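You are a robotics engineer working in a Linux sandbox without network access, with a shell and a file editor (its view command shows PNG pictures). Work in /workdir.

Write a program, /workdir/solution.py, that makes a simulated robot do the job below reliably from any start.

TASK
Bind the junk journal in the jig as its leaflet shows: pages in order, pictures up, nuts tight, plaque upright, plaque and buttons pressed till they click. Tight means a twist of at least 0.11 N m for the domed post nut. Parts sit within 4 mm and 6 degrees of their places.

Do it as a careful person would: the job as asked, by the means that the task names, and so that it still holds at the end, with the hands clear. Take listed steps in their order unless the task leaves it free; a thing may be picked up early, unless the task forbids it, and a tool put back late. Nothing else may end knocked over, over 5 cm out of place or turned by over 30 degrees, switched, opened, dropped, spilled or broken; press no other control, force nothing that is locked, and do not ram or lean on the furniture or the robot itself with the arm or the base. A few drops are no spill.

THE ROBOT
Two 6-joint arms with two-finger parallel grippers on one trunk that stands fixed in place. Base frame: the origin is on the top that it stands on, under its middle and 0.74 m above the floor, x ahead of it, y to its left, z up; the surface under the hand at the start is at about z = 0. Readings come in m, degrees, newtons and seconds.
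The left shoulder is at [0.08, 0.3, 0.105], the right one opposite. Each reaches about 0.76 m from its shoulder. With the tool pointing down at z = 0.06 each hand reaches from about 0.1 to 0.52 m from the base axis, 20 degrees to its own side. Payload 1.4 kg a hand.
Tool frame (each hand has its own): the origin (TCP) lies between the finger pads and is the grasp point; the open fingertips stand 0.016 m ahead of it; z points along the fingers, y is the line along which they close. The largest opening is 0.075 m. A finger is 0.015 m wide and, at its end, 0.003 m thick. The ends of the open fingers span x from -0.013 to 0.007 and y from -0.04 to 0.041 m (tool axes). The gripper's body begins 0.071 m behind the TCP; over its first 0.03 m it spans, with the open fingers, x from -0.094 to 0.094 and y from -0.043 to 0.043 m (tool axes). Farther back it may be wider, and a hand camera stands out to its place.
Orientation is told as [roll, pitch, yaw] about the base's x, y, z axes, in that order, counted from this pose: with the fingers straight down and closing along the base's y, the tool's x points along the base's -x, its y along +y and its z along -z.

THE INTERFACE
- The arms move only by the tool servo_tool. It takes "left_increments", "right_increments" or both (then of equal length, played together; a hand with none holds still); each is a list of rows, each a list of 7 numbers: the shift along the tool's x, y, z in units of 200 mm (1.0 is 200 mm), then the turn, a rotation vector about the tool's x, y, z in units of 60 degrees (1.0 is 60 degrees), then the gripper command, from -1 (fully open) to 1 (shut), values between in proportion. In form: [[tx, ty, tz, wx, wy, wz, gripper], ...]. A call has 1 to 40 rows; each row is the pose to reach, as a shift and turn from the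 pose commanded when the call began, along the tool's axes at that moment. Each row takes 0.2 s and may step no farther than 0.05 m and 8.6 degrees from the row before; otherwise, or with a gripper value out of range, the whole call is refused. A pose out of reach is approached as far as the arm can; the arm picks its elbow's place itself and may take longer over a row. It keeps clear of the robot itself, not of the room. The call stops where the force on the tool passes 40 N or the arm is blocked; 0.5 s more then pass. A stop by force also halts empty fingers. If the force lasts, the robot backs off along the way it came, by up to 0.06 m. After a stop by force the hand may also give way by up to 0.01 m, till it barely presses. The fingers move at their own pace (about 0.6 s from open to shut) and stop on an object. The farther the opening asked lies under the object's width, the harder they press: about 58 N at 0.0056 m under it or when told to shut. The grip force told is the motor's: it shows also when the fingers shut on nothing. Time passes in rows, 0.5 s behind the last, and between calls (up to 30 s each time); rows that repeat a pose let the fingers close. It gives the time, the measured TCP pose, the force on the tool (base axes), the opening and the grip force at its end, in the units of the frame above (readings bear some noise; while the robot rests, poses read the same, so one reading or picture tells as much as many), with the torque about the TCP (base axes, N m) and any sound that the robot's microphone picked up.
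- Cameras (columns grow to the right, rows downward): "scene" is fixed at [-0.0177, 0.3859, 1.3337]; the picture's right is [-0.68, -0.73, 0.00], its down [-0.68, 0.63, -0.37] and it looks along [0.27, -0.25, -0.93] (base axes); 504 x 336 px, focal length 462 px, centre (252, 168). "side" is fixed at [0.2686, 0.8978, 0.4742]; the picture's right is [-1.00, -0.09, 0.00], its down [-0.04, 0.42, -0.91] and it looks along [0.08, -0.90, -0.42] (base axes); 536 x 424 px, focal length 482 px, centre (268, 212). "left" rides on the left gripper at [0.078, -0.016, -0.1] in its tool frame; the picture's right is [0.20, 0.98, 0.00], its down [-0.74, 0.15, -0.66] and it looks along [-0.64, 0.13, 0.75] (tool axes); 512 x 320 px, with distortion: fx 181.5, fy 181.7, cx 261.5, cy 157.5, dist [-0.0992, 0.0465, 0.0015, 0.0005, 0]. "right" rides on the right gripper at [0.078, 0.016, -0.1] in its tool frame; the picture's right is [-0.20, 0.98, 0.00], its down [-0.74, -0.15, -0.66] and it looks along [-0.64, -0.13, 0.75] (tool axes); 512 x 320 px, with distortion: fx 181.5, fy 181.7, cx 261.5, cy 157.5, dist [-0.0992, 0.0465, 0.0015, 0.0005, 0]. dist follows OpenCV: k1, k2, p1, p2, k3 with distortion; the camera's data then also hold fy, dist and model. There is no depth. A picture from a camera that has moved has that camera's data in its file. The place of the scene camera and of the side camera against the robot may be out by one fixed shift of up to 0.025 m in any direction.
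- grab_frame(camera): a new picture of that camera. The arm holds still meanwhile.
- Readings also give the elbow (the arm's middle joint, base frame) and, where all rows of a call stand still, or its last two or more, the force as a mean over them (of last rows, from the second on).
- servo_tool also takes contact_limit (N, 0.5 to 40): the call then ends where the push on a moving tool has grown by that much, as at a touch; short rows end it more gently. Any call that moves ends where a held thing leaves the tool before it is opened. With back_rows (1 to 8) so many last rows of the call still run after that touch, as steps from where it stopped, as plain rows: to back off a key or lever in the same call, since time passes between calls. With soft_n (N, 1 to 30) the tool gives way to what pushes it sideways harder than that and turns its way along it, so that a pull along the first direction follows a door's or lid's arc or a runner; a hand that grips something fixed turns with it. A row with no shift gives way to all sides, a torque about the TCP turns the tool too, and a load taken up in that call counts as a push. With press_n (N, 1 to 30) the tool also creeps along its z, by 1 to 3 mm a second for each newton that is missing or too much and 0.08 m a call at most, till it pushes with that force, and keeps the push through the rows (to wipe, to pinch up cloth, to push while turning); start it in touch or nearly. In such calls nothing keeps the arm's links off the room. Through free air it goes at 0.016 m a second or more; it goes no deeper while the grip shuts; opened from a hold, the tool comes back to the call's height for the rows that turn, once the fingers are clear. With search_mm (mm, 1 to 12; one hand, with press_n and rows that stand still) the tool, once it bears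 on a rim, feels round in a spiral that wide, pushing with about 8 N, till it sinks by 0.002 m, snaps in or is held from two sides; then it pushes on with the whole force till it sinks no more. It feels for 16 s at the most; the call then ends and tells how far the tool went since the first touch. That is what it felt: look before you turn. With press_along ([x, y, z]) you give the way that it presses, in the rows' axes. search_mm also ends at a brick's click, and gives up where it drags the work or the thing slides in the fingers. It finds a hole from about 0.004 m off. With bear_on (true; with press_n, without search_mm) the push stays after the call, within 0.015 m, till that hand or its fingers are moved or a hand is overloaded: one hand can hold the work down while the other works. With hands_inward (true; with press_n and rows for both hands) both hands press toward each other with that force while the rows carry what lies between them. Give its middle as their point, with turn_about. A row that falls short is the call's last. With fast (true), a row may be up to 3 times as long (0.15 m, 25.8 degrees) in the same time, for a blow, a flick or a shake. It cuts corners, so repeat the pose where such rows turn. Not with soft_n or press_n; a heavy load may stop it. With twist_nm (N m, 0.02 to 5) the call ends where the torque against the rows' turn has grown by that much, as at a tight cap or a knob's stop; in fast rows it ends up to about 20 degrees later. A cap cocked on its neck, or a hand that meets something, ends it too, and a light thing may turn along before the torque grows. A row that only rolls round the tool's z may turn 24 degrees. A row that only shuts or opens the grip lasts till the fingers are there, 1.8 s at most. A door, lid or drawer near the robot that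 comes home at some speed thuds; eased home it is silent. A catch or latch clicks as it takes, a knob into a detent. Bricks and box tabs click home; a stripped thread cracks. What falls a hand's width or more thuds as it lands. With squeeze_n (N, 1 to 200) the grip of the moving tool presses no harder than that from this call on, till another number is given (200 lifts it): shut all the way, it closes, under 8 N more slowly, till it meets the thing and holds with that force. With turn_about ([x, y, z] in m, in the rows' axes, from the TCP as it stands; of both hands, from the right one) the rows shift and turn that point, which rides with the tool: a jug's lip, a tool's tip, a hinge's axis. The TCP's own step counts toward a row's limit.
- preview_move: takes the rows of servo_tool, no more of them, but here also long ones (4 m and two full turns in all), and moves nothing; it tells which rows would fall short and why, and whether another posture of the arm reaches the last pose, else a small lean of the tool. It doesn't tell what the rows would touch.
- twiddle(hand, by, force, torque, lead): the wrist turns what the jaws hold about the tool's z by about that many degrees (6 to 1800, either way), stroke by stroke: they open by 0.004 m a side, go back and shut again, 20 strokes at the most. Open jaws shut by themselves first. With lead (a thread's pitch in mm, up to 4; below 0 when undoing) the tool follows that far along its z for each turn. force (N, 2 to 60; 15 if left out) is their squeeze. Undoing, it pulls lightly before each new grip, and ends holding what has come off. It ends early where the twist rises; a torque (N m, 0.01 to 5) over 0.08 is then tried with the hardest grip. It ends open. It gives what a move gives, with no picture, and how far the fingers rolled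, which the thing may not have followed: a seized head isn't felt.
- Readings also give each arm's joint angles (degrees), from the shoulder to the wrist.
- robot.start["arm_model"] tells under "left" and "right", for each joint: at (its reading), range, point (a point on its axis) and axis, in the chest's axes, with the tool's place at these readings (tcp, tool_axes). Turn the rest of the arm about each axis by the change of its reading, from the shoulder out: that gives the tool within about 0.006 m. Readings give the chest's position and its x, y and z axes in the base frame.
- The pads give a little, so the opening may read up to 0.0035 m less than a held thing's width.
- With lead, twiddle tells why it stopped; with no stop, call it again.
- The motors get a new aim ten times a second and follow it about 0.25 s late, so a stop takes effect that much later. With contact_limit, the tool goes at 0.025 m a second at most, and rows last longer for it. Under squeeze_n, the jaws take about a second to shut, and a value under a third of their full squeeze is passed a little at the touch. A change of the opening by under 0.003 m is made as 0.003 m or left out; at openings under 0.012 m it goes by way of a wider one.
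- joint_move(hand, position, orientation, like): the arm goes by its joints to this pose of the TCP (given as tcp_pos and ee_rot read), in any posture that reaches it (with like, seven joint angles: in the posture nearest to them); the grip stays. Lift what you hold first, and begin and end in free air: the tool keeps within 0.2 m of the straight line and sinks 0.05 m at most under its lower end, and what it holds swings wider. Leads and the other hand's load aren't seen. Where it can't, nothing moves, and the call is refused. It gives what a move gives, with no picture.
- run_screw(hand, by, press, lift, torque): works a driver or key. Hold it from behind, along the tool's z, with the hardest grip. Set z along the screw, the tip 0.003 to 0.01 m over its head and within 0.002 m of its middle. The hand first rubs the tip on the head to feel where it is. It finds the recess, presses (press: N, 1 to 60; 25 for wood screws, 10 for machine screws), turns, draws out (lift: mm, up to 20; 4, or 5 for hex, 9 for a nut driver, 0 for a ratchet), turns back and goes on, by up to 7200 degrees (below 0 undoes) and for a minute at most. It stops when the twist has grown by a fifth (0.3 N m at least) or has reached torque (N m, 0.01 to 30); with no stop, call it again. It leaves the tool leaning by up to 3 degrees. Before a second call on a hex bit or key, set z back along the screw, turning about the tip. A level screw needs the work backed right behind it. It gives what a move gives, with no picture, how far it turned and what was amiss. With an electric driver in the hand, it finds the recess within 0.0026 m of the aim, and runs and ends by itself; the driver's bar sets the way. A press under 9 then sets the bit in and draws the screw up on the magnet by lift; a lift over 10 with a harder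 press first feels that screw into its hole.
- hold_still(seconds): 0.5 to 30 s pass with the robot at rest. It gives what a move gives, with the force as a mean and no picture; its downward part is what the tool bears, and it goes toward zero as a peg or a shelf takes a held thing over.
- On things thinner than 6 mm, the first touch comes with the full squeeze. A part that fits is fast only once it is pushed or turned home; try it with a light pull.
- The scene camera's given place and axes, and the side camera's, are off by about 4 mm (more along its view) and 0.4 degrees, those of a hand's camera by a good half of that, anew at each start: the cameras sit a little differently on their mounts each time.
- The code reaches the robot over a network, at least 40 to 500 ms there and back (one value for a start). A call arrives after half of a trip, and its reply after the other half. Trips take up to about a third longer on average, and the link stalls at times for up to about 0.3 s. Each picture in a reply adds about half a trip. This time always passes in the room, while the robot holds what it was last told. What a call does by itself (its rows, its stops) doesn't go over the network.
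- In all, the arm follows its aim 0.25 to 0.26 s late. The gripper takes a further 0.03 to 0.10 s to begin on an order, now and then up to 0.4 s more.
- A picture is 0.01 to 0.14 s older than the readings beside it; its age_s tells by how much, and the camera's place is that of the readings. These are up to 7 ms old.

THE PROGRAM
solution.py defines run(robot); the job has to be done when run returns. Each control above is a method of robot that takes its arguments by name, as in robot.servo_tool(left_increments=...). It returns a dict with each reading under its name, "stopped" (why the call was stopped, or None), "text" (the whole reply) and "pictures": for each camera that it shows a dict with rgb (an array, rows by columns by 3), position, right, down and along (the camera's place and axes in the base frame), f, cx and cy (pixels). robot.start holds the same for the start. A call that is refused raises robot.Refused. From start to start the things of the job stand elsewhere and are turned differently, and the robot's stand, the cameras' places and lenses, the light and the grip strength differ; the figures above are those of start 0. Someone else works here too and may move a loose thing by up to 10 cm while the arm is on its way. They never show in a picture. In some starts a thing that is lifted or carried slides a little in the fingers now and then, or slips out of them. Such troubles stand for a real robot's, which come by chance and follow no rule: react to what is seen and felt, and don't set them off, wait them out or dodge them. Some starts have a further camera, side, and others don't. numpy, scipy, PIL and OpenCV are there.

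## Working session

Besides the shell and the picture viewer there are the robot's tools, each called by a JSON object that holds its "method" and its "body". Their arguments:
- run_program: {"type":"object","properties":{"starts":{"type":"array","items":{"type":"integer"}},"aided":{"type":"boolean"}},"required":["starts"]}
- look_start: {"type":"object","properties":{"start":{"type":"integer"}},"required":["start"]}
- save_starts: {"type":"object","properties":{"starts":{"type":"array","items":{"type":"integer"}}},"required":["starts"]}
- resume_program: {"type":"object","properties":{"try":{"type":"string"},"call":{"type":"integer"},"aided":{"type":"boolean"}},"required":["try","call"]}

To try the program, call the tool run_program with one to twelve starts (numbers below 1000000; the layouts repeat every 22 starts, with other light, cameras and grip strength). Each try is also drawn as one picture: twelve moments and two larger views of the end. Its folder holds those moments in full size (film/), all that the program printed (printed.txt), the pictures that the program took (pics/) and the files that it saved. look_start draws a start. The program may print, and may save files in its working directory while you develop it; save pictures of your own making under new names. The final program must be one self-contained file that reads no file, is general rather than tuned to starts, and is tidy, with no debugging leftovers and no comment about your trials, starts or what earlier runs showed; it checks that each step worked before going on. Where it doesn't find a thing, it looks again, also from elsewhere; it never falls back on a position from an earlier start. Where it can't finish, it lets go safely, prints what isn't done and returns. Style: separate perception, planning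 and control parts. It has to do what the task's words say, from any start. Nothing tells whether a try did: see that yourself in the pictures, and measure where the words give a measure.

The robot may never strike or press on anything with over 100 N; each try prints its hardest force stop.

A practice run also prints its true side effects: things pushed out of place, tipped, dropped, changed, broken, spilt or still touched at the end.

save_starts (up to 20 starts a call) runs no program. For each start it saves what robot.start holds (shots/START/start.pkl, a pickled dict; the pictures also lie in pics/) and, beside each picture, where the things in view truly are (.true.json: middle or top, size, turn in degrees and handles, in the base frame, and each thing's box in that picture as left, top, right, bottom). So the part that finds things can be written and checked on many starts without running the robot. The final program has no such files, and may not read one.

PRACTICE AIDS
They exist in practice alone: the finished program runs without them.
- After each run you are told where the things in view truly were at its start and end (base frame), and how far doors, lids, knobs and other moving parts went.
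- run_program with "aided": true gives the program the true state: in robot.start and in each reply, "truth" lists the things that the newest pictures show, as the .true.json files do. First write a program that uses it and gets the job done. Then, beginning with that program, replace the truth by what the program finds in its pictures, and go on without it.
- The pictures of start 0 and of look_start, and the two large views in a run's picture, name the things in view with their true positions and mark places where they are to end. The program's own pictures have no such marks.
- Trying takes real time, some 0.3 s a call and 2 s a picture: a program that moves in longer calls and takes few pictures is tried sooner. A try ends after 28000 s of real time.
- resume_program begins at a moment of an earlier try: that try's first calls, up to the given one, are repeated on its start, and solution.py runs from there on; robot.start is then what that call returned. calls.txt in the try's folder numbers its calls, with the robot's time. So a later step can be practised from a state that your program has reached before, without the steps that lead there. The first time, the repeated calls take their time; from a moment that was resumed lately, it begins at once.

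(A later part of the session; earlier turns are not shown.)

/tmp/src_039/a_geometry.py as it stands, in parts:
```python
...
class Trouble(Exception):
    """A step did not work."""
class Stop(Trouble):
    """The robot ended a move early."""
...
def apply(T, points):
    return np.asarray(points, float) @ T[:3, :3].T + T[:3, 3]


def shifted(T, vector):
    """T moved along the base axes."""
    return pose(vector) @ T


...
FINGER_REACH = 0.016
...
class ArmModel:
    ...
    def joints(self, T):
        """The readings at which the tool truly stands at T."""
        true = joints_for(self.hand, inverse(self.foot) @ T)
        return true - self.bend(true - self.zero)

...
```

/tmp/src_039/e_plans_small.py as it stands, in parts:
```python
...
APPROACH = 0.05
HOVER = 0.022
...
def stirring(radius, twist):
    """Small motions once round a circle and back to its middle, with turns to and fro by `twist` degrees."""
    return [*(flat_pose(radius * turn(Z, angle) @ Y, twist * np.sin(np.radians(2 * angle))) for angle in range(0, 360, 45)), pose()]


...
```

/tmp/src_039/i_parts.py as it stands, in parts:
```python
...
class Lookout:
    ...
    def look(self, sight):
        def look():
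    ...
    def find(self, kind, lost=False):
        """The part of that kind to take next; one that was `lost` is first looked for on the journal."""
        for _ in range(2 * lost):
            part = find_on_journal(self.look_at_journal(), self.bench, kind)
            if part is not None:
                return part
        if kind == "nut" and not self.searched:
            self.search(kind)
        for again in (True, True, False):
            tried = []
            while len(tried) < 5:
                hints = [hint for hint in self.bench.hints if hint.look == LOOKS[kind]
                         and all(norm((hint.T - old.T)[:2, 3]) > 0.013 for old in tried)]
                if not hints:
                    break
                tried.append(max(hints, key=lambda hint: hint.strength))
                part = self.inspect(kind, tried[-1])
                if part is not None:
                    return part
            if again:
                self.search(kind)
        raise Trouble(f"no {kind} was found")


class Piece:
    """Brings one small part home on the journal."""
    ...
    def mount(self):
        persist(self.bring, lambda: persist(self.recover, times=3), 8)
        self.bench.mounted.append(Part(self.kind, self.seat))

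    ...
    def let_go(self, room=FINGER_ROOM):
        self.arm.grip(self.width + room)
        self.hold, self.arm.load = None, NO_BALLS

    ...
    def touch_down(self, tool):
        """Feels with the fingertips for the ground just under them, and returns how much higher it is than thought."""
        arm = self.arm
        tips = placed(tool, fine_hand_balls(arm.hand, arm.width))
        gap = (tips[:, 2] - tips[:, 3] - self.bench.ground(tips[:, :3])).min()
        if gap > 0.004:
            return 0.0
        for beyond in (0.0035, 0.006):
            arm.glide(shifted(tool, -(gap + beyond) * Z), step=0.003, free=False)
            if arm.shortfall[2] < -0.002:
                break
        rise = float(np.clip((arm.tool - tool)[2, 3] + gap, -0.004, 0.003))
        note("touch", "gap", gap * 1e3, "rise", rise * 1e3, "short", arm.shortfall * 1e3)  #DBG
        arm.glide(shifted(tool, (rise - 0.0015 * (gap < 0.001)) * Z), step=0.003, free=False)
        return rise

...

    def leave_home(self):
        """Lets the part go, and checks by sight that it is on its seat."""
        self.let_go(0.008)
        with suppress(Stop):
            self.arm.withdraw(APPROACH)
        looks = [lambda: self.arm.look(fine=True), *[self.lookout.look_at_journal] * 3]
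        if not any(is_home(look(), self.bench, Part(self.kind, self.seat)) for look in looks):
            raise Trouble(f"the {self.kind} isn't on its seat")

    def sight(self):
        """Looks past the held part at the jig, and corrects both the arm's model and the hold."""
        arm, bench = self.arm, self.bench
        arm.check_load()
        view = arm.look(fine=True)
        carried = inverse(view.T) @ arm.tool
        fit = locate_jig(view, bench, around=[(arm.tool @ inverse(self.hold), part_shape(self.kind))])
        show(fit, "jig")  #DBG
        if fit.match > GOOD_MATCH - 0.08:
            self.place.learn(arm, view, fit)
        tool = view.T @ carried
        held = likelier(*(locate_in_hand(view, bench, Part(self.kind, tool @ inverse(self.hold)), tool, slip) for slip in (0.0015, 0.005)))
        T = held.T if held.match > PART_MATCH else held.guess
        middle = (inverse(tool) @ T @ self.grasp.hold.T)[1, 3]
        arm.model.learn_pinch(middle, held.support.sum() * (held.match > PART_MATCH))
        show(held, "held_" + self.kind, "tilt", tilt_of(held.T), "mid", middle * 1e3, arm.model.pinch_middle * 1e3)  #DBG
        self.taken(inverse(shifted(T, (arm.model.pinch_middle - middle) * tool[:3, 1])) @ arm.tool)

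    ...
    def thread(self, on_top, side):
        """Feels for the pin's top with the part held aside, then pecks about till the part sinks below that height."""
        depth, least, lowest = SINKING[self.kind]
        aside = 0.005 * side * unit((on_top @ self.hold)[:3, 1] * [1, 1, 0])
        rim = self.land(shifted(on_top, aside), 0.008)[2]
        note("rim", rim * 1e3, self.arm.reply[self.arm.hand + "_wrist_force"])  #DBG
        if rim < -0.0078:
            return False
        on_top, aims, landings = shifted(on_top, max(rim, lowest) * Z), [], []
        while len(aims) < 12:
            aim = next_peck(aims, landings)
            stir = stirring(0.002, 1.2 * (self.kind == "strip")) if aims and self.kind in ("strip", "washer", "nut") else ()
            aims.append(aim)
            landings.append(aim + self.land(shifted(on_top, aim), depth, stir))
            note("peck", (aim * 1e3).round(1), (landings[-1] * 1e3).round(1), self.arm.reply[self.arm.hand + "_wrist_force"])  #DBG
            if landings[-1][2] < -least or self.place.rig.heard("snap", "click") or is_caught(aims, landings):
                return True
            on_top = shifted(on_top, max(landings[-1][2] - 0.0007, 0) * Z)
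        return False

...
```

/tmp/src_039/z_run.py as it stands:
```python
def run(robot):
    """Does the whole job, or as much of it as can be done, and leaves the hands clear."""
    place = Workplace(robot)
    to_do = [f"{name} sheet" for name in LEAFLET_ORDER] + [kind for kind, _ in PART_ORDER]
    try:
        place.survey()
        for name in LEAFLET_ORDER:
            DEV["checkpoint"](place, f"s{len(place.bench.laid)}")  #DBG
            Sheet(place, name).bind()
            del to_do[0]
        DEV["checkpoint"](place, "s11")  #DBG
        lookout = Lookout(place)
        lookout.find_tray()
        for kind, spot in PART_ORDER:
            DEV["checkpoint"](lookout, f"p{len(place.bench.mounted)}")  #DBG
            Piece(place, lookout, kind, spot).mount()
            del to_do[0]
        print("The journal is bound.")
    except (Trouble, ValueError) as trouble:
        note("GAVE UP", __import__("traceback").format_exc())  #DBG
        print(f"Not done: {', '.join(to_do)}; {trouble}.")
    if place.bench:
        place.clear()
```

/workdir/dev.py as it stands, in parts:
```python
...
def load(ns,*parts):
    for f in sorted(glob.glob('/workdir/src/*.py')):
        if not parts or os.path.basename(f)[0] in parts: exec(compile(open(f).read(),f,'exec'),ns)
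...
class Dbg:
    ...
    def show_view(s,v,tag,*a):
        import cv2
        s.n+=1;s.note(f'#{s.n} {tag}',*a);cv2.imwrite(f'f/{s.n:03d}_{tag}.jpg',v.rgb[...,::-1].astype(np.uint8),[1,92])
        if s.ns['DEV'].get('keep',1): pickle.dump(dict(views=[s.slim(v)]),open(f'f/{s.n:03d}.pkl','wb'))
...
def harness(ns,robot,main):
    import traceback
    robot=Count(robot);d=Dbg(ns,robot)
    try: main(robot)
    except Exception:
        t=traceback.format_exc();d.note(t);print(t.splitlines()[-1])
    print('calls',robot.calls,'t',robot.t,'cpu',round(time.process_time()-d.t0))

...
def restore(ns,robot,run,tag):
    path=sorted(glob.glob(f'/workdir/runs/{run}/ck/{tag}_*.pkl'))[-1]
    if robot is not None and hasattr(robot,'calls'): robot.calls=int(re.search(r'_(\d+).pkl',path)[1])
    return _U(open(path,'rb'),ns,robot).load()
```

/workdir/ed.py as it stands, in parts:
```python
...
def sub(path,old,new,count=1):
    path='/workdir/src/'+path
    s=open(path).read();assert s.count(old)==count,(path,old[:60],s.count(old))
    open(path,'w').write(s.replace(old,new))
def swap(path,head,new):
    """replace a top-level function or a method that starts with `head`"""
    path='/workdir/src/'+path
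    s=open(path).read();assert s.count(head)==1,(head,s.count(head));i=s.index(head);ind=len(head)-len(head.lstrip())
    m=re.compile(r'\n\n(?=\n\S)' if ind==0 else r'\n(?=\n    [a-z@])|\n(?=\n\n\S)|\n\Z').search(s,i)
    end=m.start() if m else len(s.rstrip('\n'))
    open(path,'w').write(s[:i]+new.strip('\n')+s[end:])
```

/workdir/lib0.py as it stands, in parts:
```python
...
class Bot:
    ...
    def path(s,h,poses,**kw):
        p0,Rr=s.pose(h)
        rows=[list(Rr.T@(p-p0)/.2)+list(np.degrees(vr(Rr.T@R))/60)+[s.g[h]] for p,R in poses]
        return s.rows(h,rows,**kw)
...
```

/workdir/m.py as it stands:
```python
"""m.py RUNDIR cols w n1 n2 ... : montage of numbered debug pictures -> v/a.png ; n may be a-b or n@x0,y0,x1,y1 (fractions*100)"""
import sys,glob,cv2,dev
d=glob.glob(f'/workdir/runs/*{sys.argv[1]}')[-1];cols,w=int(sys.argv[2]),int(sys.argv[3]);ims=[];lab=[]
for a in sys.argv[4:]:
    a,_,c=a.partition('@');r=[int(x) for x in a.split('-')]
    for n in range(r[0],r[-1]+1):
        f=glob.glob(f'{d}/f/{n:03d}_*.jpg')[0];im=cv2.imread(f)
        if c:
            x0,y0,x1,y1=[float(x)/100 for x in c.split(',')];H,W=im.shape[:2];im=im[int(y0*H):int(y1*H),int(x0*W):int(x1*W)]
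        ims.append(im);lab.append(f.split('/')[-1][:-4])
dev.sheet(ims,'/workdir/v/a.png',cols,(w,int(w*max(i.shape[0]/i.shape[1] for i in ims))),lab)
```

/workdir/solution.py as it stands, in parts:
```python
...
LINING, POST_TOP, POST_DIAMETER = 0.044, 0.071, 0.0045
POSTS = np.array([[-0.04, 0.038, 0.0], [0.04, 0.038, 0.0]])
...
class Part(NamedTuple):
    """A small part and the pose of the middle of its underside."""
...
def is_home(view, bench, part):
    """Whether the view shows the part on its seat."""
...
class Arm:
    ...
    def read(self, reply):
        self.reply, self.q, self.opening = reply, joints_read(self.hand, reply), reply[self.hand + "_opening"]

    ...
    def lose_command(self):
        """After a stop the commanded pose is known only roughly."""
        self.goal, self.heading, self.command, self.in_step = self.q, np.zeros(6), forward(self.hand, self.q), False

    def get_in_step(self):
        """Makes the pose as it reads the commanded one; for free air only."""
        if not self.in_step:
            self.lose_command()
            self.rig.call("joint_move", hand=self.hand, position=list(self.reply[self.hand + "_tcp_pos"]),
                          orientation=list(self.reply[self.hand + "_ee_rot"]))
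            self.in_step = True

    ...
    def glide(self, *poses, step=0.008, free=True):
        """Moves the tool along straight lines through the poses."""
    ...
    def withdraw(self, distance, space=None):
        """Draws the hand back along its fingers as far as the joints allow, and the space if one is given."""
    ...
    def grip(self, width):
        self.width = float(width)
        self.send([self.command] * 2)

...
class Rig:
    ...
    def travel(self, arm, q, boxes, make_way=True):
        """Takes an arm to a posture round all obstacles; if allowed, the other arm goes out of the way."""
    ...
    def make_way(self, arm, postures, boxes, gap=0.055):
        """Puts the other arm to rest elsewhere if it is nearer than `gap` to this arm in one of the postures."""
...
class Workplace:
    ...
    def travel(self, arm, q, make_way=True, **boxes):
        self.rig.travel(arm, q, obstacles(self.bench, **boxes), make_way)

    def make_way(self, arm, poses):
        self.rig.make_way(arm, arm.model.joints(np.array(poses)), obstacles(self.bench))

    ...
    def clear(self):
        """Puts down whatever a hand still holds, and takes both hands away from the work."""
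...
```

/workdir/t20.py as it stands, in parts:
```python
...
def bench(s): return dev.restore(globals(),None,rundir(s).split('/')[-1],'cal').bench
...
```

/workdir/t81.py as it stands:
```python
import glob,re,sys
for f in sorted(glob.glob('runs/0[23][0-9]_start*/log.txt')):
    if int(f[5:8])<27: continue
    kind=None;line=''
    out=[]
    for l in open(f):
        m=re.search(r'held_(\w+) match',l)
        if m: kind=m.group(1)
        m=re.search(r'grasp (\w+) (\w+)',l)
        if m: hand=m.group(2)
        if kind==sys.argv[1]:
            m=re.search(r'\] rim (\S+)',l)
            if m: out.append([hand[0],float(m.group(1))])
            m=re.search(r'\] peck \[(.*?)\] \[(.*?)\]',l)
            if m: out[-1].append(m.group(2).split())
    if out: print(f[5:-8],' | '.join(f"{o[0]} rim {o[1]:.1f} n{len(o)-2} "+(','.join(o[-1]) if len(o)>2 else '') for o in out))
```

```bash
cd /workdir && sed -n 1,332p src/e_plans_small.py
```

```text
# =============================================================================
# Planning: the small parts
# =============================================================================

PART_ORDER = [("strip", POSTS.mean(0)), ("washer", POSTS[0]), ("washer", POSTS[1]), ("nut", POSTS[0]), ("nut", POSTS[1]),
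              ("plaque", STUDS[0]), ("button", STUDS[1]), ("button", STUDS[2])]
SNAPPING = ("button", "plaque")
TIP_DEPTHS = {"strip": 0.005, "washer": 0.0035, "nut": 0.006, "button": 0.002, "plaque": 0.0025}
LEANS = (-45, -28, -21, -15, -7, 0, 8, 17, 30, 45, 56)
FINGER_ROOM = 0.012
APPROACH = 0.05
HOVER = 0.022
STUD_HEIGHT = 0.0035
THREAD_LEAD = 0.0008
STROKE_STEP = 8
TIGHT = 0.16
TRUNK_ROOM = Box(pose((-0.1, 0, 0.58)), (0.157, 0.045, 0.5))

# How far below the pin's top each part is sent, how far it must sink to count as being on the pin,
# and the lowest that the pin's top is believed to be, against where it is expected.
SINKING = {"strip": (0.011, 0.0055, -0.003), "washer": (0.008, 0.0033, -0.003), "nut": (0.007, 0.0016, -0.008),
           "button": (0.007, 0.0016, -0.004), "plaque": (0.007, 0.0016, -0.004)}


def table_points(bench):
    """A grid over the table round the jig, wherever a part could lie."""
    grid = np.array(list(itertools.product(*(np.arange(low + 0.01, high - 0.01, 0.015) for low, high in SEARCH_AREA), [0.008])))
    points = apply(bench.jig, grid)
    free = points[:, 0] > 0.07
    for T, size in ((bench.jig, JIG_SIZE), (bench.rack, RACK_SIZE)):
        free &= (np.abs(apply(inverse(T), points)[:, :2]) > size[:2] / 2 + 0.008).any(1)
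    for hand in HANDS:
        free &= np.linalg.norm(points[:, :2] - arm_base(hand)[:2], axis=1) > 0.06
    return points[free]


def next_patch(bench, points):
    """The patch of these points that is most worth a look, its middle first."""
    distance = np.linalg.norm(points[:, None] - points, axis=-1)
    worth = np.exp(-0.5 * (np.linalg.norm(points - bench.jig[:3, 3] - 0.06 * Y, axis=1) / 0.2) ** 2)
    best = np.argmax(np.exp(-0.5 * (distance / 0.07) ** 2) @ worth)
    near = np.argsort(distance[best])[:(distance[best] < 0.13).sum()]
    return points[near[::len(near) // 40 + 1]]


def home_box(hand, tight=False):
    """The room round an arm's foot that it needs for itself; `tight` is the least, when it leans out of the way."""
    return Box(pose(arm_base(hand)), (0.062, 0.062, 0.1) if tight else (0.13, 0.11, 0.3))


def best_lookout(models, bench, postures, sight, seed):
    """The hand and the posture that suit a sight best; `postures` are those that the arms are in."""
    for _ in range(4):
        choices = []
        for hand, model in models.items():
            q, merit = viewpoints(Space(model, hand_balls(hand, 0), [*obstacles(bench), home_box(other(hand))]), sight, seed)
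            merit -= 0.2 * effort(q, postures[hand]) + norm(sight.points[0, :2] - arm_base(hand)[:2])
            choices += [(merit[k], hand, q[k]) for k in np.argsort(-merit)[:1]]
        if choices:
            return max(choices, key=lambda choice: choice[0])[1:]
        sight = sight._replace(cone=sight.cone + 8, distances=(sight.distances[0], sight.distances[1] + 0.04))
    raise Trouble("no hand finds a place to look from")


def is_round(kind):
    return PART_SIZES[kind][0] == PART_SIZES[kind][1]


def seat_of(bench, kind, spot):
    """The pose that a part has when it is home over that spot of the jig."""
    below = {"washer": ["strip"], "nut": ["strip", "washer"]}.get(kind, [])
    return bench.jig @ pose(spot + (stack_top(LEAFLET_ORDER) + sum(PART_SIZES[name][2] for name in below)) * Z)


def spins(kind):
    """The turns about its own z that leave a part as it is."""
    return pose(R=turns(2, {"strip": [0, 180], "plaque": [0]}.get(kind, np.arange(0, 360, 15))))


def part_balls(kind, T):
    """Balls that cover a part with the pose T."""
    size = np.array(PART_SIZES[kind])
    long = int(np.argmax(size))
    steps = np.linspace(-1, 1, int(size[long] / 0.021) + 1) * max(size[long] / 2 - 0.01, 0)
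    return placed(T, np.array([[*(step * np.eye(3)[long] + size[2] / 2 * Z), 0.012] for step in steps]))


def part_outline(kind):
    """Points on the edges of a part, among them those that it can stand on."""
    return np.vstack([apply(solid.T, points) for solid in part_shape(kind) for points in solid.outline(np.array([9, 9, -9]), 0.001)[0]])


def hint_box(hint):
    half = {"strip": (0.072, 0.012), "plaque": (0.013, 0.027)}.get(hint.look, (0.011, 0.011))
    return Box(level(hint.T), (*half, hint.T[2, 3] + (0.009 if hint.look == "brass" else 0.003)))


def small_obstacles(bench, near, reach=0.15, spare=0.002):
    """Boxes round the low things within a hand's reach of a point, widened by `spare`, but for a part that lies there."""
    wider = np.array([spare, spare, 0])
    boxes = [Box(bench.tray, TRAY_SIZE * [0.5, 0.5, 1] + wider), Box(bench.jig, CLAMP_SIZE * [0.5, 0.5, 1] + wider),
             Box(bench.jig, (*COVER_SIZE[:2] / 2, stack_top(bench.laid))), *post_boxes(bench)]
    boxes += [Box(pose(arm_base(hand) * [1, 1, 0]), (0.037, 0.1, 0.02)) for hand in HANDS]
    boxes += [Box(part.T, np.array(PART_SIZES[part.kind]) * [0.5, 0.5, 1]) for part in bench.mounted]
    for kind, T in bench.tray_parts():
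        if kind == "strip":
            boxes += [Box(level(T) @ pose(side * 0.022 * X), (0.004 + spare, 0.018, T[2, 3])) for side in (-1, 1)]
        elif norm((T[:3, 3] - near)[:2]) > 0.008:
            boxes.append(Box(level(T), (0.009, 0.009, T[2, 3] + 0.002)))
    boxes += [hint_box(hint) for hint in bench.likely_hints() if norm((hint.T[:3, 3] - near)[:2]) > 0.011]
    return [box for box in boxes if box.gap(np.array([[*near, reach]])) < 0]


def work_space(model, bench, near, width, tight=False):
    """The room for a hand that works at a point with a part of that width between its fingers; `tight` spares little."""
    leaflet = max(0.205, near[0] - bench.jig[0, 3] + 0.025)
    boxes = [*obstacles(bench, jig_top=LINING, floor=0.0, leaflet=leaflet), home_box(other(model.hand), tight),
             *small_obstacles(bench, near, spare=0.0 if tight else 0.002), *[TRUNK_ROOM] * (not tight)]
    return Space(model, fine_hand_balls(model.hand, width, width + FINGER_ROOM), boxes, own_gap=0.009 if tight else 0.016)


def fitness(space, tools, distance=APPROACH):
    """How well the arm can work at each tool pose, coming from `distance` behind: about 1 is well, below 0 not at all."""
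    q = space.model.joints(np.stack([tools, backed(tools, distance / 3), backed(tools, distance)], 1))
    result = np.minimum((np.minimum(joint_room(q), (np.nan_to_num(q[..., 2]) - 25) / 2).min(1) - 2) / 14, 1)
    able = np.flatnonzero(result > 0)
    if len(able):
        gap = space.gaps(q[able, 0]).min(1)
        result[able] = np.where(gap > 0.0005, result[able], -1)
        able = able[gap > 0.0005]
    if len(able):
        gap = space.gaps(q[able, 1:].reshape(-1, 6)).min(1).reshape(-1, 2)
        result[able] = np.minimum(result[able], np.where(gap > 0.0005, 0.3 + gap / [0.02, 0.03], -1).min(1))
    return result


class Grasp(NamedTuple):
    """A hold on a small part, the width between the fingers, and whether the part can go home in this hold."""
    hold: Hold
    width: float
    final: bool


def pinches(kind, stance):
    """Ways to pinch a part in that stance: the tool's poses in its frame, the widths, and how sure each pinch is."""
    size, up = PART_SIZES[kind], stance[2, :3]
    if is_round(kind):
        level_line = unit(np.cross(up, Z)) if tilt_of(stance) > 1 else X
        lines = [(turn(Z, angle) @ level_line, size[0]) for angle in range(0, 360, 15)]
    else:
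        lines = [(side * np.eye(3)[axis], size[axis]) for side in (-1, 1) for axis in (0, 1) if size[axis] < 0.06]
    found, asides = [], (-0.003, 0, 0.003, *{"strip": (-0.045, 0.045), "plaque": (-0.015, 0.015)}.get(kind, ()))
    shares = (1, 0.7, 0.4) if tilt_of(stance) > 45 else (1, 0.6, 0.2, -0.4 if size[2] > 0.005 else 0.08)
    for (across, width), lean, share, aside in itertools.product(lines, LEANS, shares, asides):
        if abs(across @ up) < 0.45 and (lean * aside <= 0 if abs(aside) < 0.01 else width < 0.03):
            along = turn(across, -lean) @ unit(across * (across @ up) - up)
            R = np.stack([np.cross(across, along), across, along], 1)
            tip = size[2] / 2 * Z + aside * unit(np.cross(across, -up)) + share * TIP_DEPTHS[kind] * along
            sureness = share - 2.5 * np.sqrt(abs(aside)) - 5 * width - abs(across @ up)
            found.append((pose(tip - FINGER_REACH * along, R), width, sureness))
    return (np.array(column) for column in zip(*found))


def release_lift(hand, hold, width):
    """How far above its seat a part must be let go, because the fingertips reach below it."""
    tips = placed(hold, fine_hand_balls(hand, width))
    return float(np.clip(0.001 - (tips[:, 2] - tips[:, 3]).min(), 0, 0.006))


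def best_seat(model, bench, kind, seat, hold, width):
    """The way round in which the arm best gets a held part home, and how well."""
    seats, lift = seat @ spins(kind), max(release_lift(model.hand, hold, width), 0.004)
    space = work_space(model, bench, seat[:3, 3], width)
    merits = fitness(space, shifted(seats, lift * Z) @ hold, POST_TOP + HOVER - seat[2, 3])
    q = model.joints(seats @ hold)
    if kind in SNAPPING and merits.max() > 0:
        pressed = np.array([pressing(model.hand, rest, seat[:3, 3], 32) for rest in q[merits > 0]])
        merits[merits > 0] *= np.where(Space(model, space.carried, [], own_gap=0.009).clearance(pressed) > 0, 1, 0.3)
    merits += np.minimum(joint_room(q), 0) - 0.002 * np.nan_to_num(np.abs(q[:, 5]))
    return seats[np.argmax(merits)], merits.max()


def grasp_options(model, bench, kind, stance, seat):
    """Grasps of a part in that stance, and their merits, wherever it lies: the sooner it gets home, the better."""
    options, homes = [], {}
    for T, width, sureness in zip(*pinches(kind, stance)):
        lean, home = np.degrees(np.arccos(max(-1, min(-T[2, 2], 1)))), -1
        if tilt_of(stance) < 3 and (norm(T[:2, 3]) < 1e-4 and lean < 1 if kind == "nut" else lean < 31):
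            way = tuple(np.r_[T[2], () if is_round(kind) else T[:2, [1, 3]].ravel()].round(3))
            if way not in homes:
                homes[way] = best_seat(model, bench, kind, seat, T, width)[1]
            home = homes[way]
        left_over = max(lean - (45 if T[2, 0] < 0 else 28), 0)
        prospect = (1 + min(home, 0.7) if home > 0 else 0) - lean / 60 - (left_over > 20)
        options.append((sureness + prospect, Grasp(Hold(model.hand, T), width, home > 0)))
    return options


def workable(model, bench, near, places, grasps, tight=False):
    """Fitness of each grasp for a part at each of the poses `places`, as an array (places, grasps)."""
    holds, widths = np.array([grasp.hold.T for grasp in grasps]), np.array([grasp.width for grasp in grasps])
    merits = np.zeros((len(places), len(grasps)))
    for width in set(widths):
        tools = (places[:, None] @ holds[widths == width]).reshape(-1, 4, 4)
        merits[:, widths == width] = fitness(work_space(model, bench, near, width, tight), tools).reshape(len(places), -1)
    return np.where(merits > 0, np.minimum(merits, 0.7), -np.inf)


def plan_grasp(models, bench, part, seat, failed=()):
    """The best grasp of a lying part, unlike the holds that have failed; None if there is none."""
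    choices = []
    for model in models.values():
        merits, grasps = zip(*grasp_options(model, bench, part.kind, part.T, seat))
        merits -= 0.7 * np.array([wear(grasp.hold, failed) for grasp in grasps])
        for tight in (False, True):
            choices += zip(workable(model, bench, part_middle(part), part.T[None], grasps, tight)[0] + merits - 1.5 * tight, grasps)
    merit, grasp = max(choices, key=lambda choice: choice[0])
    return grasp if merit > -np.inf else None


def elbow_room(bench, points, near):
    """For points on the table: how far the nearest thing is, but for a part at `near`, and how unhandy they are to the arms."""
    boxes = obstacles(bench)[1:] + small_obstacles(bench, near, reach=1.0)
    room = np.min([box.gap(np.append(points, 0 * points[..., :1], -1)[..., None, :]) for box in boxes], 0)
    reach = np.min([np.abs(np.linalg.norm((points - arm_base(hand))[..., :2], axis=-1) - 0.28) for hand in HANDS], 0)
    return room, reach + np.maximum(0.15 - points[..., 0], 0)


def plan_shove(models, bench, part, failed=()):
    """How shut fingers stand behind a part, unlike the holds that have failed, and their way to push it into the open."""
    middle, outline = part_middle(part), apply(part.T, part_outline(part.kind))
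    foot = np.array([*middle[:2], outline[:, 2].min() + 0.002])
    ways = np.array([length * turn(Z, angle) @ X for length in (0.03, 0.05) for angle in range(0, 360, 15)])
    room, reach = elbow_room(bench, foot + np.linspace(0, ways, 8), middle)
    worth = 25 * np.minimum(room[-1], 0.05) - 8 * reach[-1] - 200 * np.maximum(min(room[0, 0], 0.012) - room.min(0), 0)
    attitudes = Rotation.random(2000, random_state=0).as_matrix()
    upright = pose(R=attitudes[attitudes[:, 2, 2] < -0.6])
    tips = placed(upright, np.vstack([TIP_BALLS[:8], TIP_BALLS[:8] * [1, -1, 1, 1]]))
    ends = np.c_[tips[:, :4, :2].mean(1), (tips[..., 2] - tips[..., 3]).min(1)]
    choices = []
    for hand, model in models.items():
        space = work_space(model, bench, middle, 0.0, tight=True)
        for way, value in zip(ways, worth):
            along = unit(way)
            behind = ((tips[..., :3] - ends[:, None]) @ along + tips[..., 3]).max(1) - ((outline - middle) @ along).min() + 0.004
            tools = shifted(upright, foot - ends - behind[:, None] * along)
            tools = tools[tools[:, :3, 2] @ along > -0.4]
            merits = np.minimum(fitness(space, tools, 0.03), fitness(space, shifted(tools, way), 0.03))
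            merits = np.where(merits > 0, merits + 2 * np.abs(tools[:, :3, 1] @ along), -np.inf)
            hold = Hold(hand, inverse(part.T) @ tools[np.argmax(merits)])
            choices.append((value + 0.3 * merits.max() - 0.7 * wear(hold, failed), hold, way))
    merit, *choice = max(choices, key=lambda choice: choice[0])
    if merit == -np.inf:
        raise Trouble(f"no hand can get at the {part.kind} where it lies")
    return choice


def free_spots(bench, kind, near, count=10):
    """Places on the table, well apart, that have room for a part and are handy to the arms."""
    points = table_points(bench) * [1, 1, 0]
    room, reach = elbow_room(bench, points, bench.jig[:3, 3])
    room -= max(PART_SIZES[kind]) / 2
    worth = 25 * np.minimum(room, 0.03) - 3 * reach - np.linalg.norm(points - near, axis=1)
    spots = []
    for k in np.argsort(-worth):
        if len(spots) < count and room[k] > 0.004 and all(norm(points[k] - spot) > 0.03 for _, spot in spots):
            spots.append((worth[k], points[k]))
    return spots


def plan_set_down(models, bench, part, grasp, seat):
    """The pose at which to let a part go on the table, upright if that can be, so that it can be taken better."""
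    (hand, hold), kind, yaws = grasp.hold, part.kind, turns(2, np.arange(0, 360, 15))
    middle, outline = PART_SIZES[kind][2] / 2 * Z, part_outline(kind)

    def standing(spot, attitudes):
        return pose(spot - (attitudes @ (outline - middle).T)[:, 2].min(1)[:, None] * Z, attitudes) @ pose(-middle)

    for stance, tips in ((np.eye(3), np.arange(-20, 21, 5)), (part.T[:3, :3], np.zeros(1))):
        later = {}
        for taker, model in models.items():
            options = sorted(grasp_options(model, bench, kind, pose(R=stance), seat), key=lambda option: option[0])
            later[taker] = list(zip(*{option[1].hold.T[:3, :3].round(2).tobytes(): option for option in options}.values()))
        best, most = None, -np.inf
        for worth, spot in free_spots(bench, kind, part.T[:3, 3]):
            rests = shifted(standing(spot, yaws @ stance), 0.004 * Z)
            outlook = np.max([(workable(models[taker], bench, spot, rests, [grasps[k] for k in top]) + np.array(merits)[top]).max(1)
                              for taker, (merits, grasps) in later.items() for top in [np.argsort(merits)[::-1][:24]]], 0)
            for tip in tips:
                places = standing(spot, yaws @ stance @ turn(hold[:3, 1], tip))
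                drop = max(0.001 - Box(pose(-Z), (9, 9, 1)).gap(placed(places[0] @ hold, fine_hand_balls(hand, grasp.width))), 0)
                if drop < 0.005:
                    places = shifted(places, drop * Z)
                    merits = workable(models[hand], bench, spot, places, [grasp])[:, 0] + outlook + worth - 100 * drop - abs(tip) / 30
                    if merits.max() > most:
                        best, most = places[np.argmax(merits)], merits.max()
        if best is not None:
            return best
    raise Trouble(f"there is no place to set the {kind} down")


def plan_put_away(space, bench, load):
    """A posture in which a hand has its load low over a free part of the table."""
    spots = table_points(bench)[::3] * [1, 1, 0]
    tools = pose(spots, Rotation.random(len(spots) * 40, random_state=0).as_matrix().reshape(40, -1, 3, 3)).reshape(-1, 4, 4)
    balls = placed(tools, space.carried)
    tools[:, 2, 3] += 0.027 - (balls[..., 2] - balls[..., 3]).min(1)
    q, height = space.model.joints(tools), placed(tools, load)[..., 2].max(1)
    for k in np.argsort(np.where(joint_room(q) > 3, height, np.inf))[:300]:
        if space.clearance(q[k, None])[0] > 0.004:
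            return q[k]
    raise Trouble("there is no free place on the table")


def next_peck(aims, landings):
    """The aim most likely to find a hole near the origin, after these misses; about half of their slip is real."""
    if not aims:
        return np.zeros(3)
    slip = 0.5 * np.mean(np.subtract(landings, aims), axis=0) * [1, 1, 0]
    grid = np.moveaxis(np.mgrid[-20:21, -20:21, 0:1][..., 0], 0, -1) * 0.00025
    chance = np.exp(-0.5 * (grid ** 2).sum(-1) / 0.0014 ** 2)
    for place in landings - slip:
        chance *= 1 - 0.9 * np.exp(-(np.linalg.norm(grid[..., :2] - place[:2], axis=-1) / 0.0011) ** 4)
    return grid.reshape(-1, 3)[np.argmax(ndimage.gaussian_filter(chance, 2))] - slip


def is_caught(aims, landings):
    """Whether a part has stayed in one place wherever it was sent, as it does when it is on its pin."""
    sent, went = (np.array(places)[:, :2] - np.mean(places, axis=0)[:2] for places in (aims, landings))
    return (sent ** 2).sum() > 0.005 ** 2 and (sent * went).sum() < 0.4 * (sent ** 2).sum()
```

```bash
cd /workdir; python t81.py strip | cut -c1-90 | awk '{printf "%s   ", $0; if (NR%3==0) print ""}'; echo; python t81.py nut | cut -c1-150; cat dev.py | sed -n '/^def restore/,/^def /p'; cat stub_full.py; ls stub_*; grep -n "class Trouble" -B1 -A8 src/a_geometry.py; cat ed.py
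```

```text
029_start55 l rim -0.0 n2 -1.1,-0.8,-8.6   029_start56 l rim -0.3 n1 -0.7,-2.2,-9.   029_start57 l rim 0.4 n3 -0.2,-1.3,-8.1   
029_start58 r rim -1.4 n2 0.9,-1.,-9.1   029_start59 r rim -1.3 n2 0.7,1.1,-7.   029_start60 l rim 0.8 n1 -0.8,-1.6,-8.6   
029_start61 l rim -0.8 n3 -0.5,-0.6,-9.3   029_start62 l rim 0.0 n1 -0.5,-1.6,-8.6   029_start63 l rim -2.2 n2 -1.1,-0.9,-9.   
029_start64 l rim -0.2 n4 -0.2,-0.7,-9.   029_start65 l rim -0.8 n4 -0.4,-0.6,-9.6   032_start55 l rim -1.9 n1 1.2,-1.,-9.2   
032_start58 r rim -1.0 n1 -0.1,-0.4,-8.7   032_start60 l rim -1.1 n2 -1.1,-1.2,-10.9   032_start61 l rim -0.6 n2 0.2,-0.7,-8.5   
032_start62 l rim -0.3 n3 0.7,-0.4,-10.8   039_start91 l rim -1.1 n1 -0.5,-1.1,-10.1   039_start92 l rim -0.2 n1 -0.,-1.4,-8.7   
039_start95 r rim -3.8 n2 -1.2,0.3,-6.9   039_start96 l rim 0.1 n2 0.,-0.7,-7.9   
029_start55 l rim -0.3 n1 0.1,-1.6,-2.7 | l rim -0.7 n2 -1.2,-0.5,-2.6
029_start56 l rim 0.2 n1 -0.5,-2.8,-2.8 | l rim -0.4 n1 0.2,-0.3,-2.6
029_start57 l rim 0.9 n1 -0.2,-2.1,-2.4 | l rim -1.3 n1 1.4,0.1,-2.7
029_start58 r rim -0.6 n2 0.6,-1.3,-2.8 | r rim 0.0 n3 2.,-2.5,-2.7
029_start59 r rim 1.0 n1 0.9,-0.5,-2.6 | r rim 0.9 n2 1.9,-0.5,-2.7
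029_start60 l rim 0.8 n1 0.5,0.7,-2.9 | l rim -1.1 n3 1.2,-0.7,-2.2
029_start61 l rim -1.7 n4 1.,-1.6,-2.3
029_start62 l rim -1.6 n1 0.7,-1.3,-3. | l rim -0.5 n12 -0.1,0.9,-0.2 | l rim -0.1 n2 1.4,-0.1,-2.7
029_start63 l rim 0.1 n1 0.7,-0.2,-3.1 | l rim -1.6 n1 1.6,-0.5,-2.6
029_start64 l rim -0.7 n1 0.1,-1.,-2.5 | l rim -0.7 n5 1.8,-1.1,-2.3
029_start65 l rim -0.4 n1 0.3,0.1,-2.6 | l rim -1.9 n12 0.5,2.3,0. | l rim -1.9 n7 1.5,1.6,-2.9
031_start55 l rim -0.6 n3 1.4,-1.6,-2.5
031_start56 l rim 0.3 n3 -0.1,-0.5,-2.5 | l rim -0.1 n12 -0.5,-1.4,0.1 | l rim -4.3 n12 1.2,1.1,-0.9 | l rim -5.8 n5 4.,2.7,-2.7
031_start57 l rim 0.8 n1 -1.5,-0.7,-2.5 | l rim -1.9 n2 0.4,2.,-2.2
031_start58 r rim -0.7 n2 -0.1,-0.4,-2.8 | r rim -2.0 n7 0.7,-1.5,-2.7
031_start59 r rim -0.1 n1 0.7,0.7,-2.8 | r rim 0.2 n1 1.,-0.6,-3.3
031_start61 l rim -1.5 n1 0.3,-0.9,-2.8 | l rim -1.3 n1 -0.6,-1.,-2.9
032_start55 l rim 2.5 n3 0.,-1.1,-2.6 | l rim 0.2 n5 -1.,-1.9,-2.6
032_start58 r rim 0.5 n2 0.5,-0.6,-2.5 | r rim -0.1 n2 0.2,-0.3,-2.6
032_start60 l rim 1.0 n5 1.3,1.,-2.5 | l rim -2.7 n12 -0.,-1.6,0.7 | l rim 0.2 n12 2.1,-1.4,0. | l rim -2.1 n12 0.2,0.4,0.6
032_start61 l rim 0.2 n12 -0.2,-1.4,0. | l rim -0.2 n12 1.8,1.8,0.3 | l rim -0.3 n12 2.4,0.9,0.6 | l rim -0.9 n12 1.3,-3.5,-2.9 | l rim -1.6 n5 1.1,-1
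032_start62 l rim -1.4 n1 -0.2,-0.1,-3. | l rim 8.5 n4 -1.1,-1.5,-2.4
039_start91 l rim 0.5 n2 -0.2,-0.6,-3.1 | l rim -1.5 n1 0.3,-0.8,-2.7
039_start92 l rim 0.3 n3 0.8,0.3,-2.8 | l rim -0.1 n1 0.8,0.4,-2.7
039_start96 l rim -0.3 n3 0.1,-1.9,-2.4 | l rim -1.1 n8 2.1,0.9,-2.3
def restore(ns,robot,run,tag):
    path=sorted(glob.glob(f'/workdir/runs/{run}/ck/{tag}_*.pkl'))[-1]
    if robot is not None and hasattr(robot,'calls'): robot.calls=int(re.search(r'_(\d+).pkl',path)[1])
    return _U(open(path,'rb'),ns,robot).load()
import os;os.environ['OPENBLAS_NUM_THREADS']='1'
import sys;sys.path.insert(0,'/workdir')
import dev
DEV={}
dev.load(globals());cv2.setNumThreads(1)
whole=run
def main(robot):
    DEV['checkpoint']=lambda state,tag:dev.save(globals(),robot,state,tag)
    whole(robot)
def run(robot): dev.harness(globals(),robot,main)
stub_aside.py
stub_drop.py
stub_full.py
stub_prev.py
stub_prev2.py
stub_prev3.py
stub_prev4.py
35-
36:class Trouble(Exception):
37-    """A step did not work."""
38-
39-
40-class Stop(Trouble):
41-    """The robot ended a move early."""
42-
43-
44-def other(hand):
import re
def sub(path,old,new,count=1):
    path='/workdir/src/'+path
    s=open(path).read();assert s.count(old)==count,(path,old[:60],s.count(old))
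    open(path,'w').write(s.replace(old,new))
def swap(path,head,new):
    """replace a top-level function or a method that starts with `head`"""
    path='/workdir/src/'+path
    s=open(path).read();assert s.count(head)==1,(head,s.count(head));i=s.index(head);ind=len(head)-len(head.lstrip())
    m=re.compile(r'\n\n(?=\n\S)' if ind==0 else r'\n(?=\n    [a-z@])|\n(?=\n\n\S)|\n\Z').search(s,i)
    end=m.start() if m else len(s.rstrip('\n'))
    open(path,'w').write(s[:i]+new.strip('\n')+s[end:])
```

```bash
cd /workdir && cat > e80.py <<'E'
from ed import *
sub('a_geometry.py','''class Stop(Trouble):
    """The robot ended a move early."""
''','''class Stop(Trouble):
    """The robot ended a move early."""


class Missing(Exception):
    """A part is nowhere to be seen, so that there is no use in doing its step anew."""
''')
sub('z_run.py','except (Trouble, ValueError) as trouble:','except (Trouble, Missing, ValueError) as trouble:')
sub('i_parts.py','for again in (True, True, False):','for again in (True, True, True, True, False):')
sub('i_parts.py','raise Trouble(f"no {kind} was found")','raise Missing(f"no {kind} was found")')
sub('e_plans_small.py','''# and the lowest that the pin's top is believed to be, against where it is expected.
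SINKING = {"strip": (0.011, 0.0055, -0.003), "washer": (0.008, 0.0033, -0.003), "nut": (0.007, 0.0016, -0.008),
           "button": (0.007, 0.0016, -0.004), "plaque": (0.007, 0.0016, -0.004)}''',
'''# and the lowest and the highest that the pin's top is believed to be, against where it is expected.
SINKING = {"strip": (0.011, 0.0055, -0.003, 0.002), "washer": (0.008, 0.0033, -0.002, 0.0005),
           "nut": (0.007, 0.0016, -0.008, 0.01), "button": (0.007, 0.0016, -0.004, 0.01),
           "plaque": (0.007, 0.0016, -0.004, 0.01)}''')
sub('i_parts.py','depth, least, lowest = SINKING[self.kind]','depth, least, *believed = SINKING[self.kind]')
sub('i_parts.py','shifted(on_top, max(rim, lowest) * Z), [], []','shifted(on_top, np.clip(rim, *believed) * Z), [], []')
sub('i_parts.py','if gap > 0.004:\n            return 0.0','if gap > 0.008:\n            return 0.0')
sub('i_parts.py','+ gap, -0.004, 0.003))','+ gap, -0.004, 0.0045))')
swap('i_parts.py','    def leave_home(self):','''
    def leave_home(self):
        """Lets the part go, and checks by sight that it is on its seat."""
        self.let_go(0.008)
        tool = self.arm.tool
        for presses_left in range(2 * (self.kind == "washer"), -1, -1):
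            with suppress(Stop):
                self.arm.withdraw(APPROACH)
            looks = [lambda: self.arm.look(fine=True), *[self.lookout.look_at_journal] * 3]
            if any(is_home(look(), self.bench, Part(self.kind, self.seat)) for look in looks):
                return
            if presses_left:
                self.press_down(tool)
        raise Trouble(f"the {self.kind} isn't on its seat")

    def press_down(self, tool):
        """Goes down with a fingertip on each side of the post, which levels a washer that hangs askew on its top."""
        arm = self.arm
        tool = shifted(tool, self.seat[:3, 3] - apply(tool, FINGER_REACH * Z))
        above = shifted(tool, (POST_TOP + HOVER - self.seat[2, 3]) * Z)
        arm.grip(0.008)
        self.place.make_way(arm, [above, tool])
        self.place.travel(arm, arm.model.joints(above))
        arm.glide(shifted(tool, 0.012 * Z), *(shifted(tool, motion[:3, 3]) for motion in stirring(0.002, 0)), step=0.003, free=False)
        show_view(arm.look(), "pressed_" + self.kind, arm.shortfall * 1e3)  #DBG
''')
E
python e80.py; cat > stub_w1.py <<'E'
import os;os.environ['OPENBLAS_NUM_THREADS']='1'
import sys;sys.path.insert(0,'/workdir')
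import dev
DEV={}
dev.load(globals());cv2.setNumThreads(1)
def main(robot):
    lo=dev.restore(globals(),robot,'039_start95','p1')
    pl=lo.place
    for a in pl.arms.values():
        a.read(robot.start);a.lose_command();a.width=a.opening;a.get_in_step()
    p=Piece(pl,lo,'washer',POSTS[0]);p.arm=pl.arms['right'];p.width=0.018
    p.arm.glide(shifted(p.arm.tool,-0.03*Z))
    p.leave_home()
    pl.bench.mounted.append(Part('washer',p.seat))
    pl.bench.hints=[]
    Piece(pl,lo,'washer',POSTS[1]).mount()
    pl.clear()
def run(robot): dev.harness(globals(),robot,main)
E
cp stub_w1.py solution.py; sed -n '750,757p' runs/039_start95/calls.txt | cut -c1-150; sed -n '/^def harness/,/^def [a-z]/p;/^class _U/,/^def /p' dev.py
```

```text
750 1857.7 s servo_tool
751 1861.1 s servo_tool
752 1863.0 s servo_tool
753 1865.5 s servo_tool
754 1865.8 s grab_frame
755 1867.8 s servo_tool
756 1873.4 s servo_tool
757 1873.7 s grab_frame
def harness(ns,robot,main):
    import traceback
    robot=Count(robot);d=Dbg(ns,robot)
    try: main(robot)
    except Exception:
        t=traceback.format_exc();d.note(t);print(t.splitlines()[-1])
    print('calls',robot.calls,'t',robot.t,'cpu',round(time.process_time()-d.t0))

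# ---- checkpoints: the program's state at a call, for resume_program
import io
class _P(pickle.Pickler):
    def __init__(s,f,ns,robot): super().__init__(f);s.ns=ns;s.robot=robot
    def persistent_id(s,o):
        if o is s.robot: return ('robot',)
        if isinstance(o,type) and s.ns.get(o.__name__) is o and not o.__module__.startswith(('scipy','numpy')): return ('class',o.__name__)
class _U(pickle.Unpickler):
class _U(pickle.Unpickler):
    def __init__(s,f,ns,robot): super().__init__(f);s.ns=ns;s.robot=robot
    def __init__(s,f,ns,robot): super().__init__(f);s.ns=ns;s.robot=robot
    def persistent_load(s,p): return s.robot if p[0]=='robot' else s.ns[p[1]]
    def persistent_load(s,p): return s.robot if p[0]=='robot' else s.ns[p[1]]
def save(ns,robot,state,tag):
def save(ns,robot,state,tag):
```

{"method": "resume_program", "body": {"try": "039_start95", "call": 754}}

```text
start 95: the program ran to its end; ended at 1942 s after 39 calls; force stops 0; side effects: none; picture: runs/040_start95/film.png
truly, at the start (base frame, m): blue card page middle [0.343, -0.487, 0.098], turned -80.0 degrees; ledger page middle [0.192, -0.514, 0.074], turned -80.0 degrees; red card page middle [0.419, -0.474, 0.11], turned -80.0 degrees; green card page middle [0.293, -0.496, 0.09], turned -80.0 degrees; ledger page middle [0.218, -0.509, 0.078], turned -80.0 degrees; pink card page middle [0.393, -0.478, 0.106], turned -80.0 degrees; ledger page middle [0.243, -0.505, 0.082], turned -80.0 degrees; yellow card page middle [0.318, -0.492, 0.094], turned -80.0 degrees; purple card page middle [0.368, -0.483, 0.102], turned -80.0 degrees; ledger page middle [0.268, -0.5, 0.086], turned -80.0 degrees; front cover middle [0.443, -0.47, 0.117], turned -80.0 degrees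; spine strip middle [0.397, -0.051, 0.018], turned -96.0 degrees; brass washer middle [0.429, -0.135, 0.018], turned 84.0 degrees; brass washer middle [0.384, -0.13, 0.018], turned 84.0 degrees; domed post nut middle [0.464, -0.345, 0.009], turned -11.0 degrees; snap button middle [0.177, -0.286, 0.004], turned -16.0 degrees
truly, at the end (base frame, m): blue card page middle [0.319, -0.258, 0.045], turned -90.0 degrees; ledger page middle [0.319, -0.257, 0.045], turned -90.0 degrees; red card page middle [0.32, -0.257, 0.046], turned -90.0 degrees; green card page middle [0.32, -0.257, 0.047], turned -90.0 degrees; ledger page middle [0.32, -0.257, 0.048], turned -90.0 degrees; pink card page middle [0.319, -0.257, 0.049], turned -90.0 degrees; ledger page middle [0.32, -0.257, 0.05], turned -90.0 degrees; yellow card page middle [0.319, -0.258, 0.051], turned -90.0 degrees; purple card page middle [0.319, -0.257, 0.052], turned -90.0 degrees; ledger page middle [0.319, -0.257, 0.053], turned -90.0 degrees; front cover middle [0.319, -0.259, 0.057], turned -90.0 degrees; spine strip middle [0.319, -0.223, 0.06], turned -89.0 degrees; brass washer middle [0.32, -0.362, 0.001], turned 143.0 degrees; brass washer middle [0.278, -0.219, 0.07], turned -165.0 degrees; domed post nut middle [0.464, -0.345, 0.009], turned -11.0 degrees; snap button middle [0.177, -0.286, 0.004], turned -16.0 degrees
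<run_path>.Trouble: the washer isn't on its seat
calls 709 t 1941.8 cpu 6
```

```bash
cd /workdir && grep -v " move \|learnt" runs/040_start95/log.txt | cut -c1-140 | head -30; python m.py 040_start95 4 450 1-14
```

```text
[676 1873s c0] #1 home_washer match 0.09/32 d [0. 0. 0.] [0. 0. 0.]
[679 1880s c1] #2 home_washer match 0.11/34 d [-0.  -0.1 -0. ] [0. 0. 0.]
[681 1882s c1] #3 home_washer match 0.08/34 d [-0.1 -0.   0. ] [0. 0. 0.]
[683 1885s c2] #4 home_washer match 0.08/33 d [ 0. -0. -0.] [0. 0. 0.]
[687 1897s c2] #5 pressed_washer [-0.8673 -0.5812 -2.4928]
[689 1900s c2] #6 home_washer match 0.04/33 d [-0.   0.1  0. ] [0. 0. 0.]
[692 1906s c3] #7 home_washer match 0.06/32 d [-0.  0.  0.] [0. 0. 0.]
[694 1909s c3] #8 home_washer match 0.04/33 d [ 0. -0. -0.] [0. 0. 0.]
[696 1912s c4] #9 home_washer match 0.04/33 d [ 0.  0. -0.] [0. 0. 0.]
[700 1926s c4] #10 pressed_washer [ 0.659  -0.3609 -2.8084]
[702 1929s c4] #11 home_washer match 0.07/34 d [-0.  0. -0.] [0. 0. 0.]
[705 1936s c5] #12 home_washer match 0.06/35 d [ 0.  0. -0.] [0. 0. 0.]
[707 1939s c5] #13 home_washer match 0.13/31 d [ 0.1 -0.1 -0. ] [0. 0. 0.]
[709 1942s c6] #14 home_washer match 0.06/33 d [0. 0. 0.] [0. 0. 0.]
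[709 1942s c6] Traceback (most recent call last):
  File "/workdir/dev.py", line 91, in harness
    try: main(robot)
         ~~~~^^^^^^^
  File "solution.py", line 13, in main
    p.leave_home()
    ~~~~~~~~~~~~^^
  File "/workdir/src/i_parts.py", line 261, in leave_home
    raise Trouble(f"the {self.kind} isn't on its seat")
<run_path>.Trouble: the washer isn't on its seat
```

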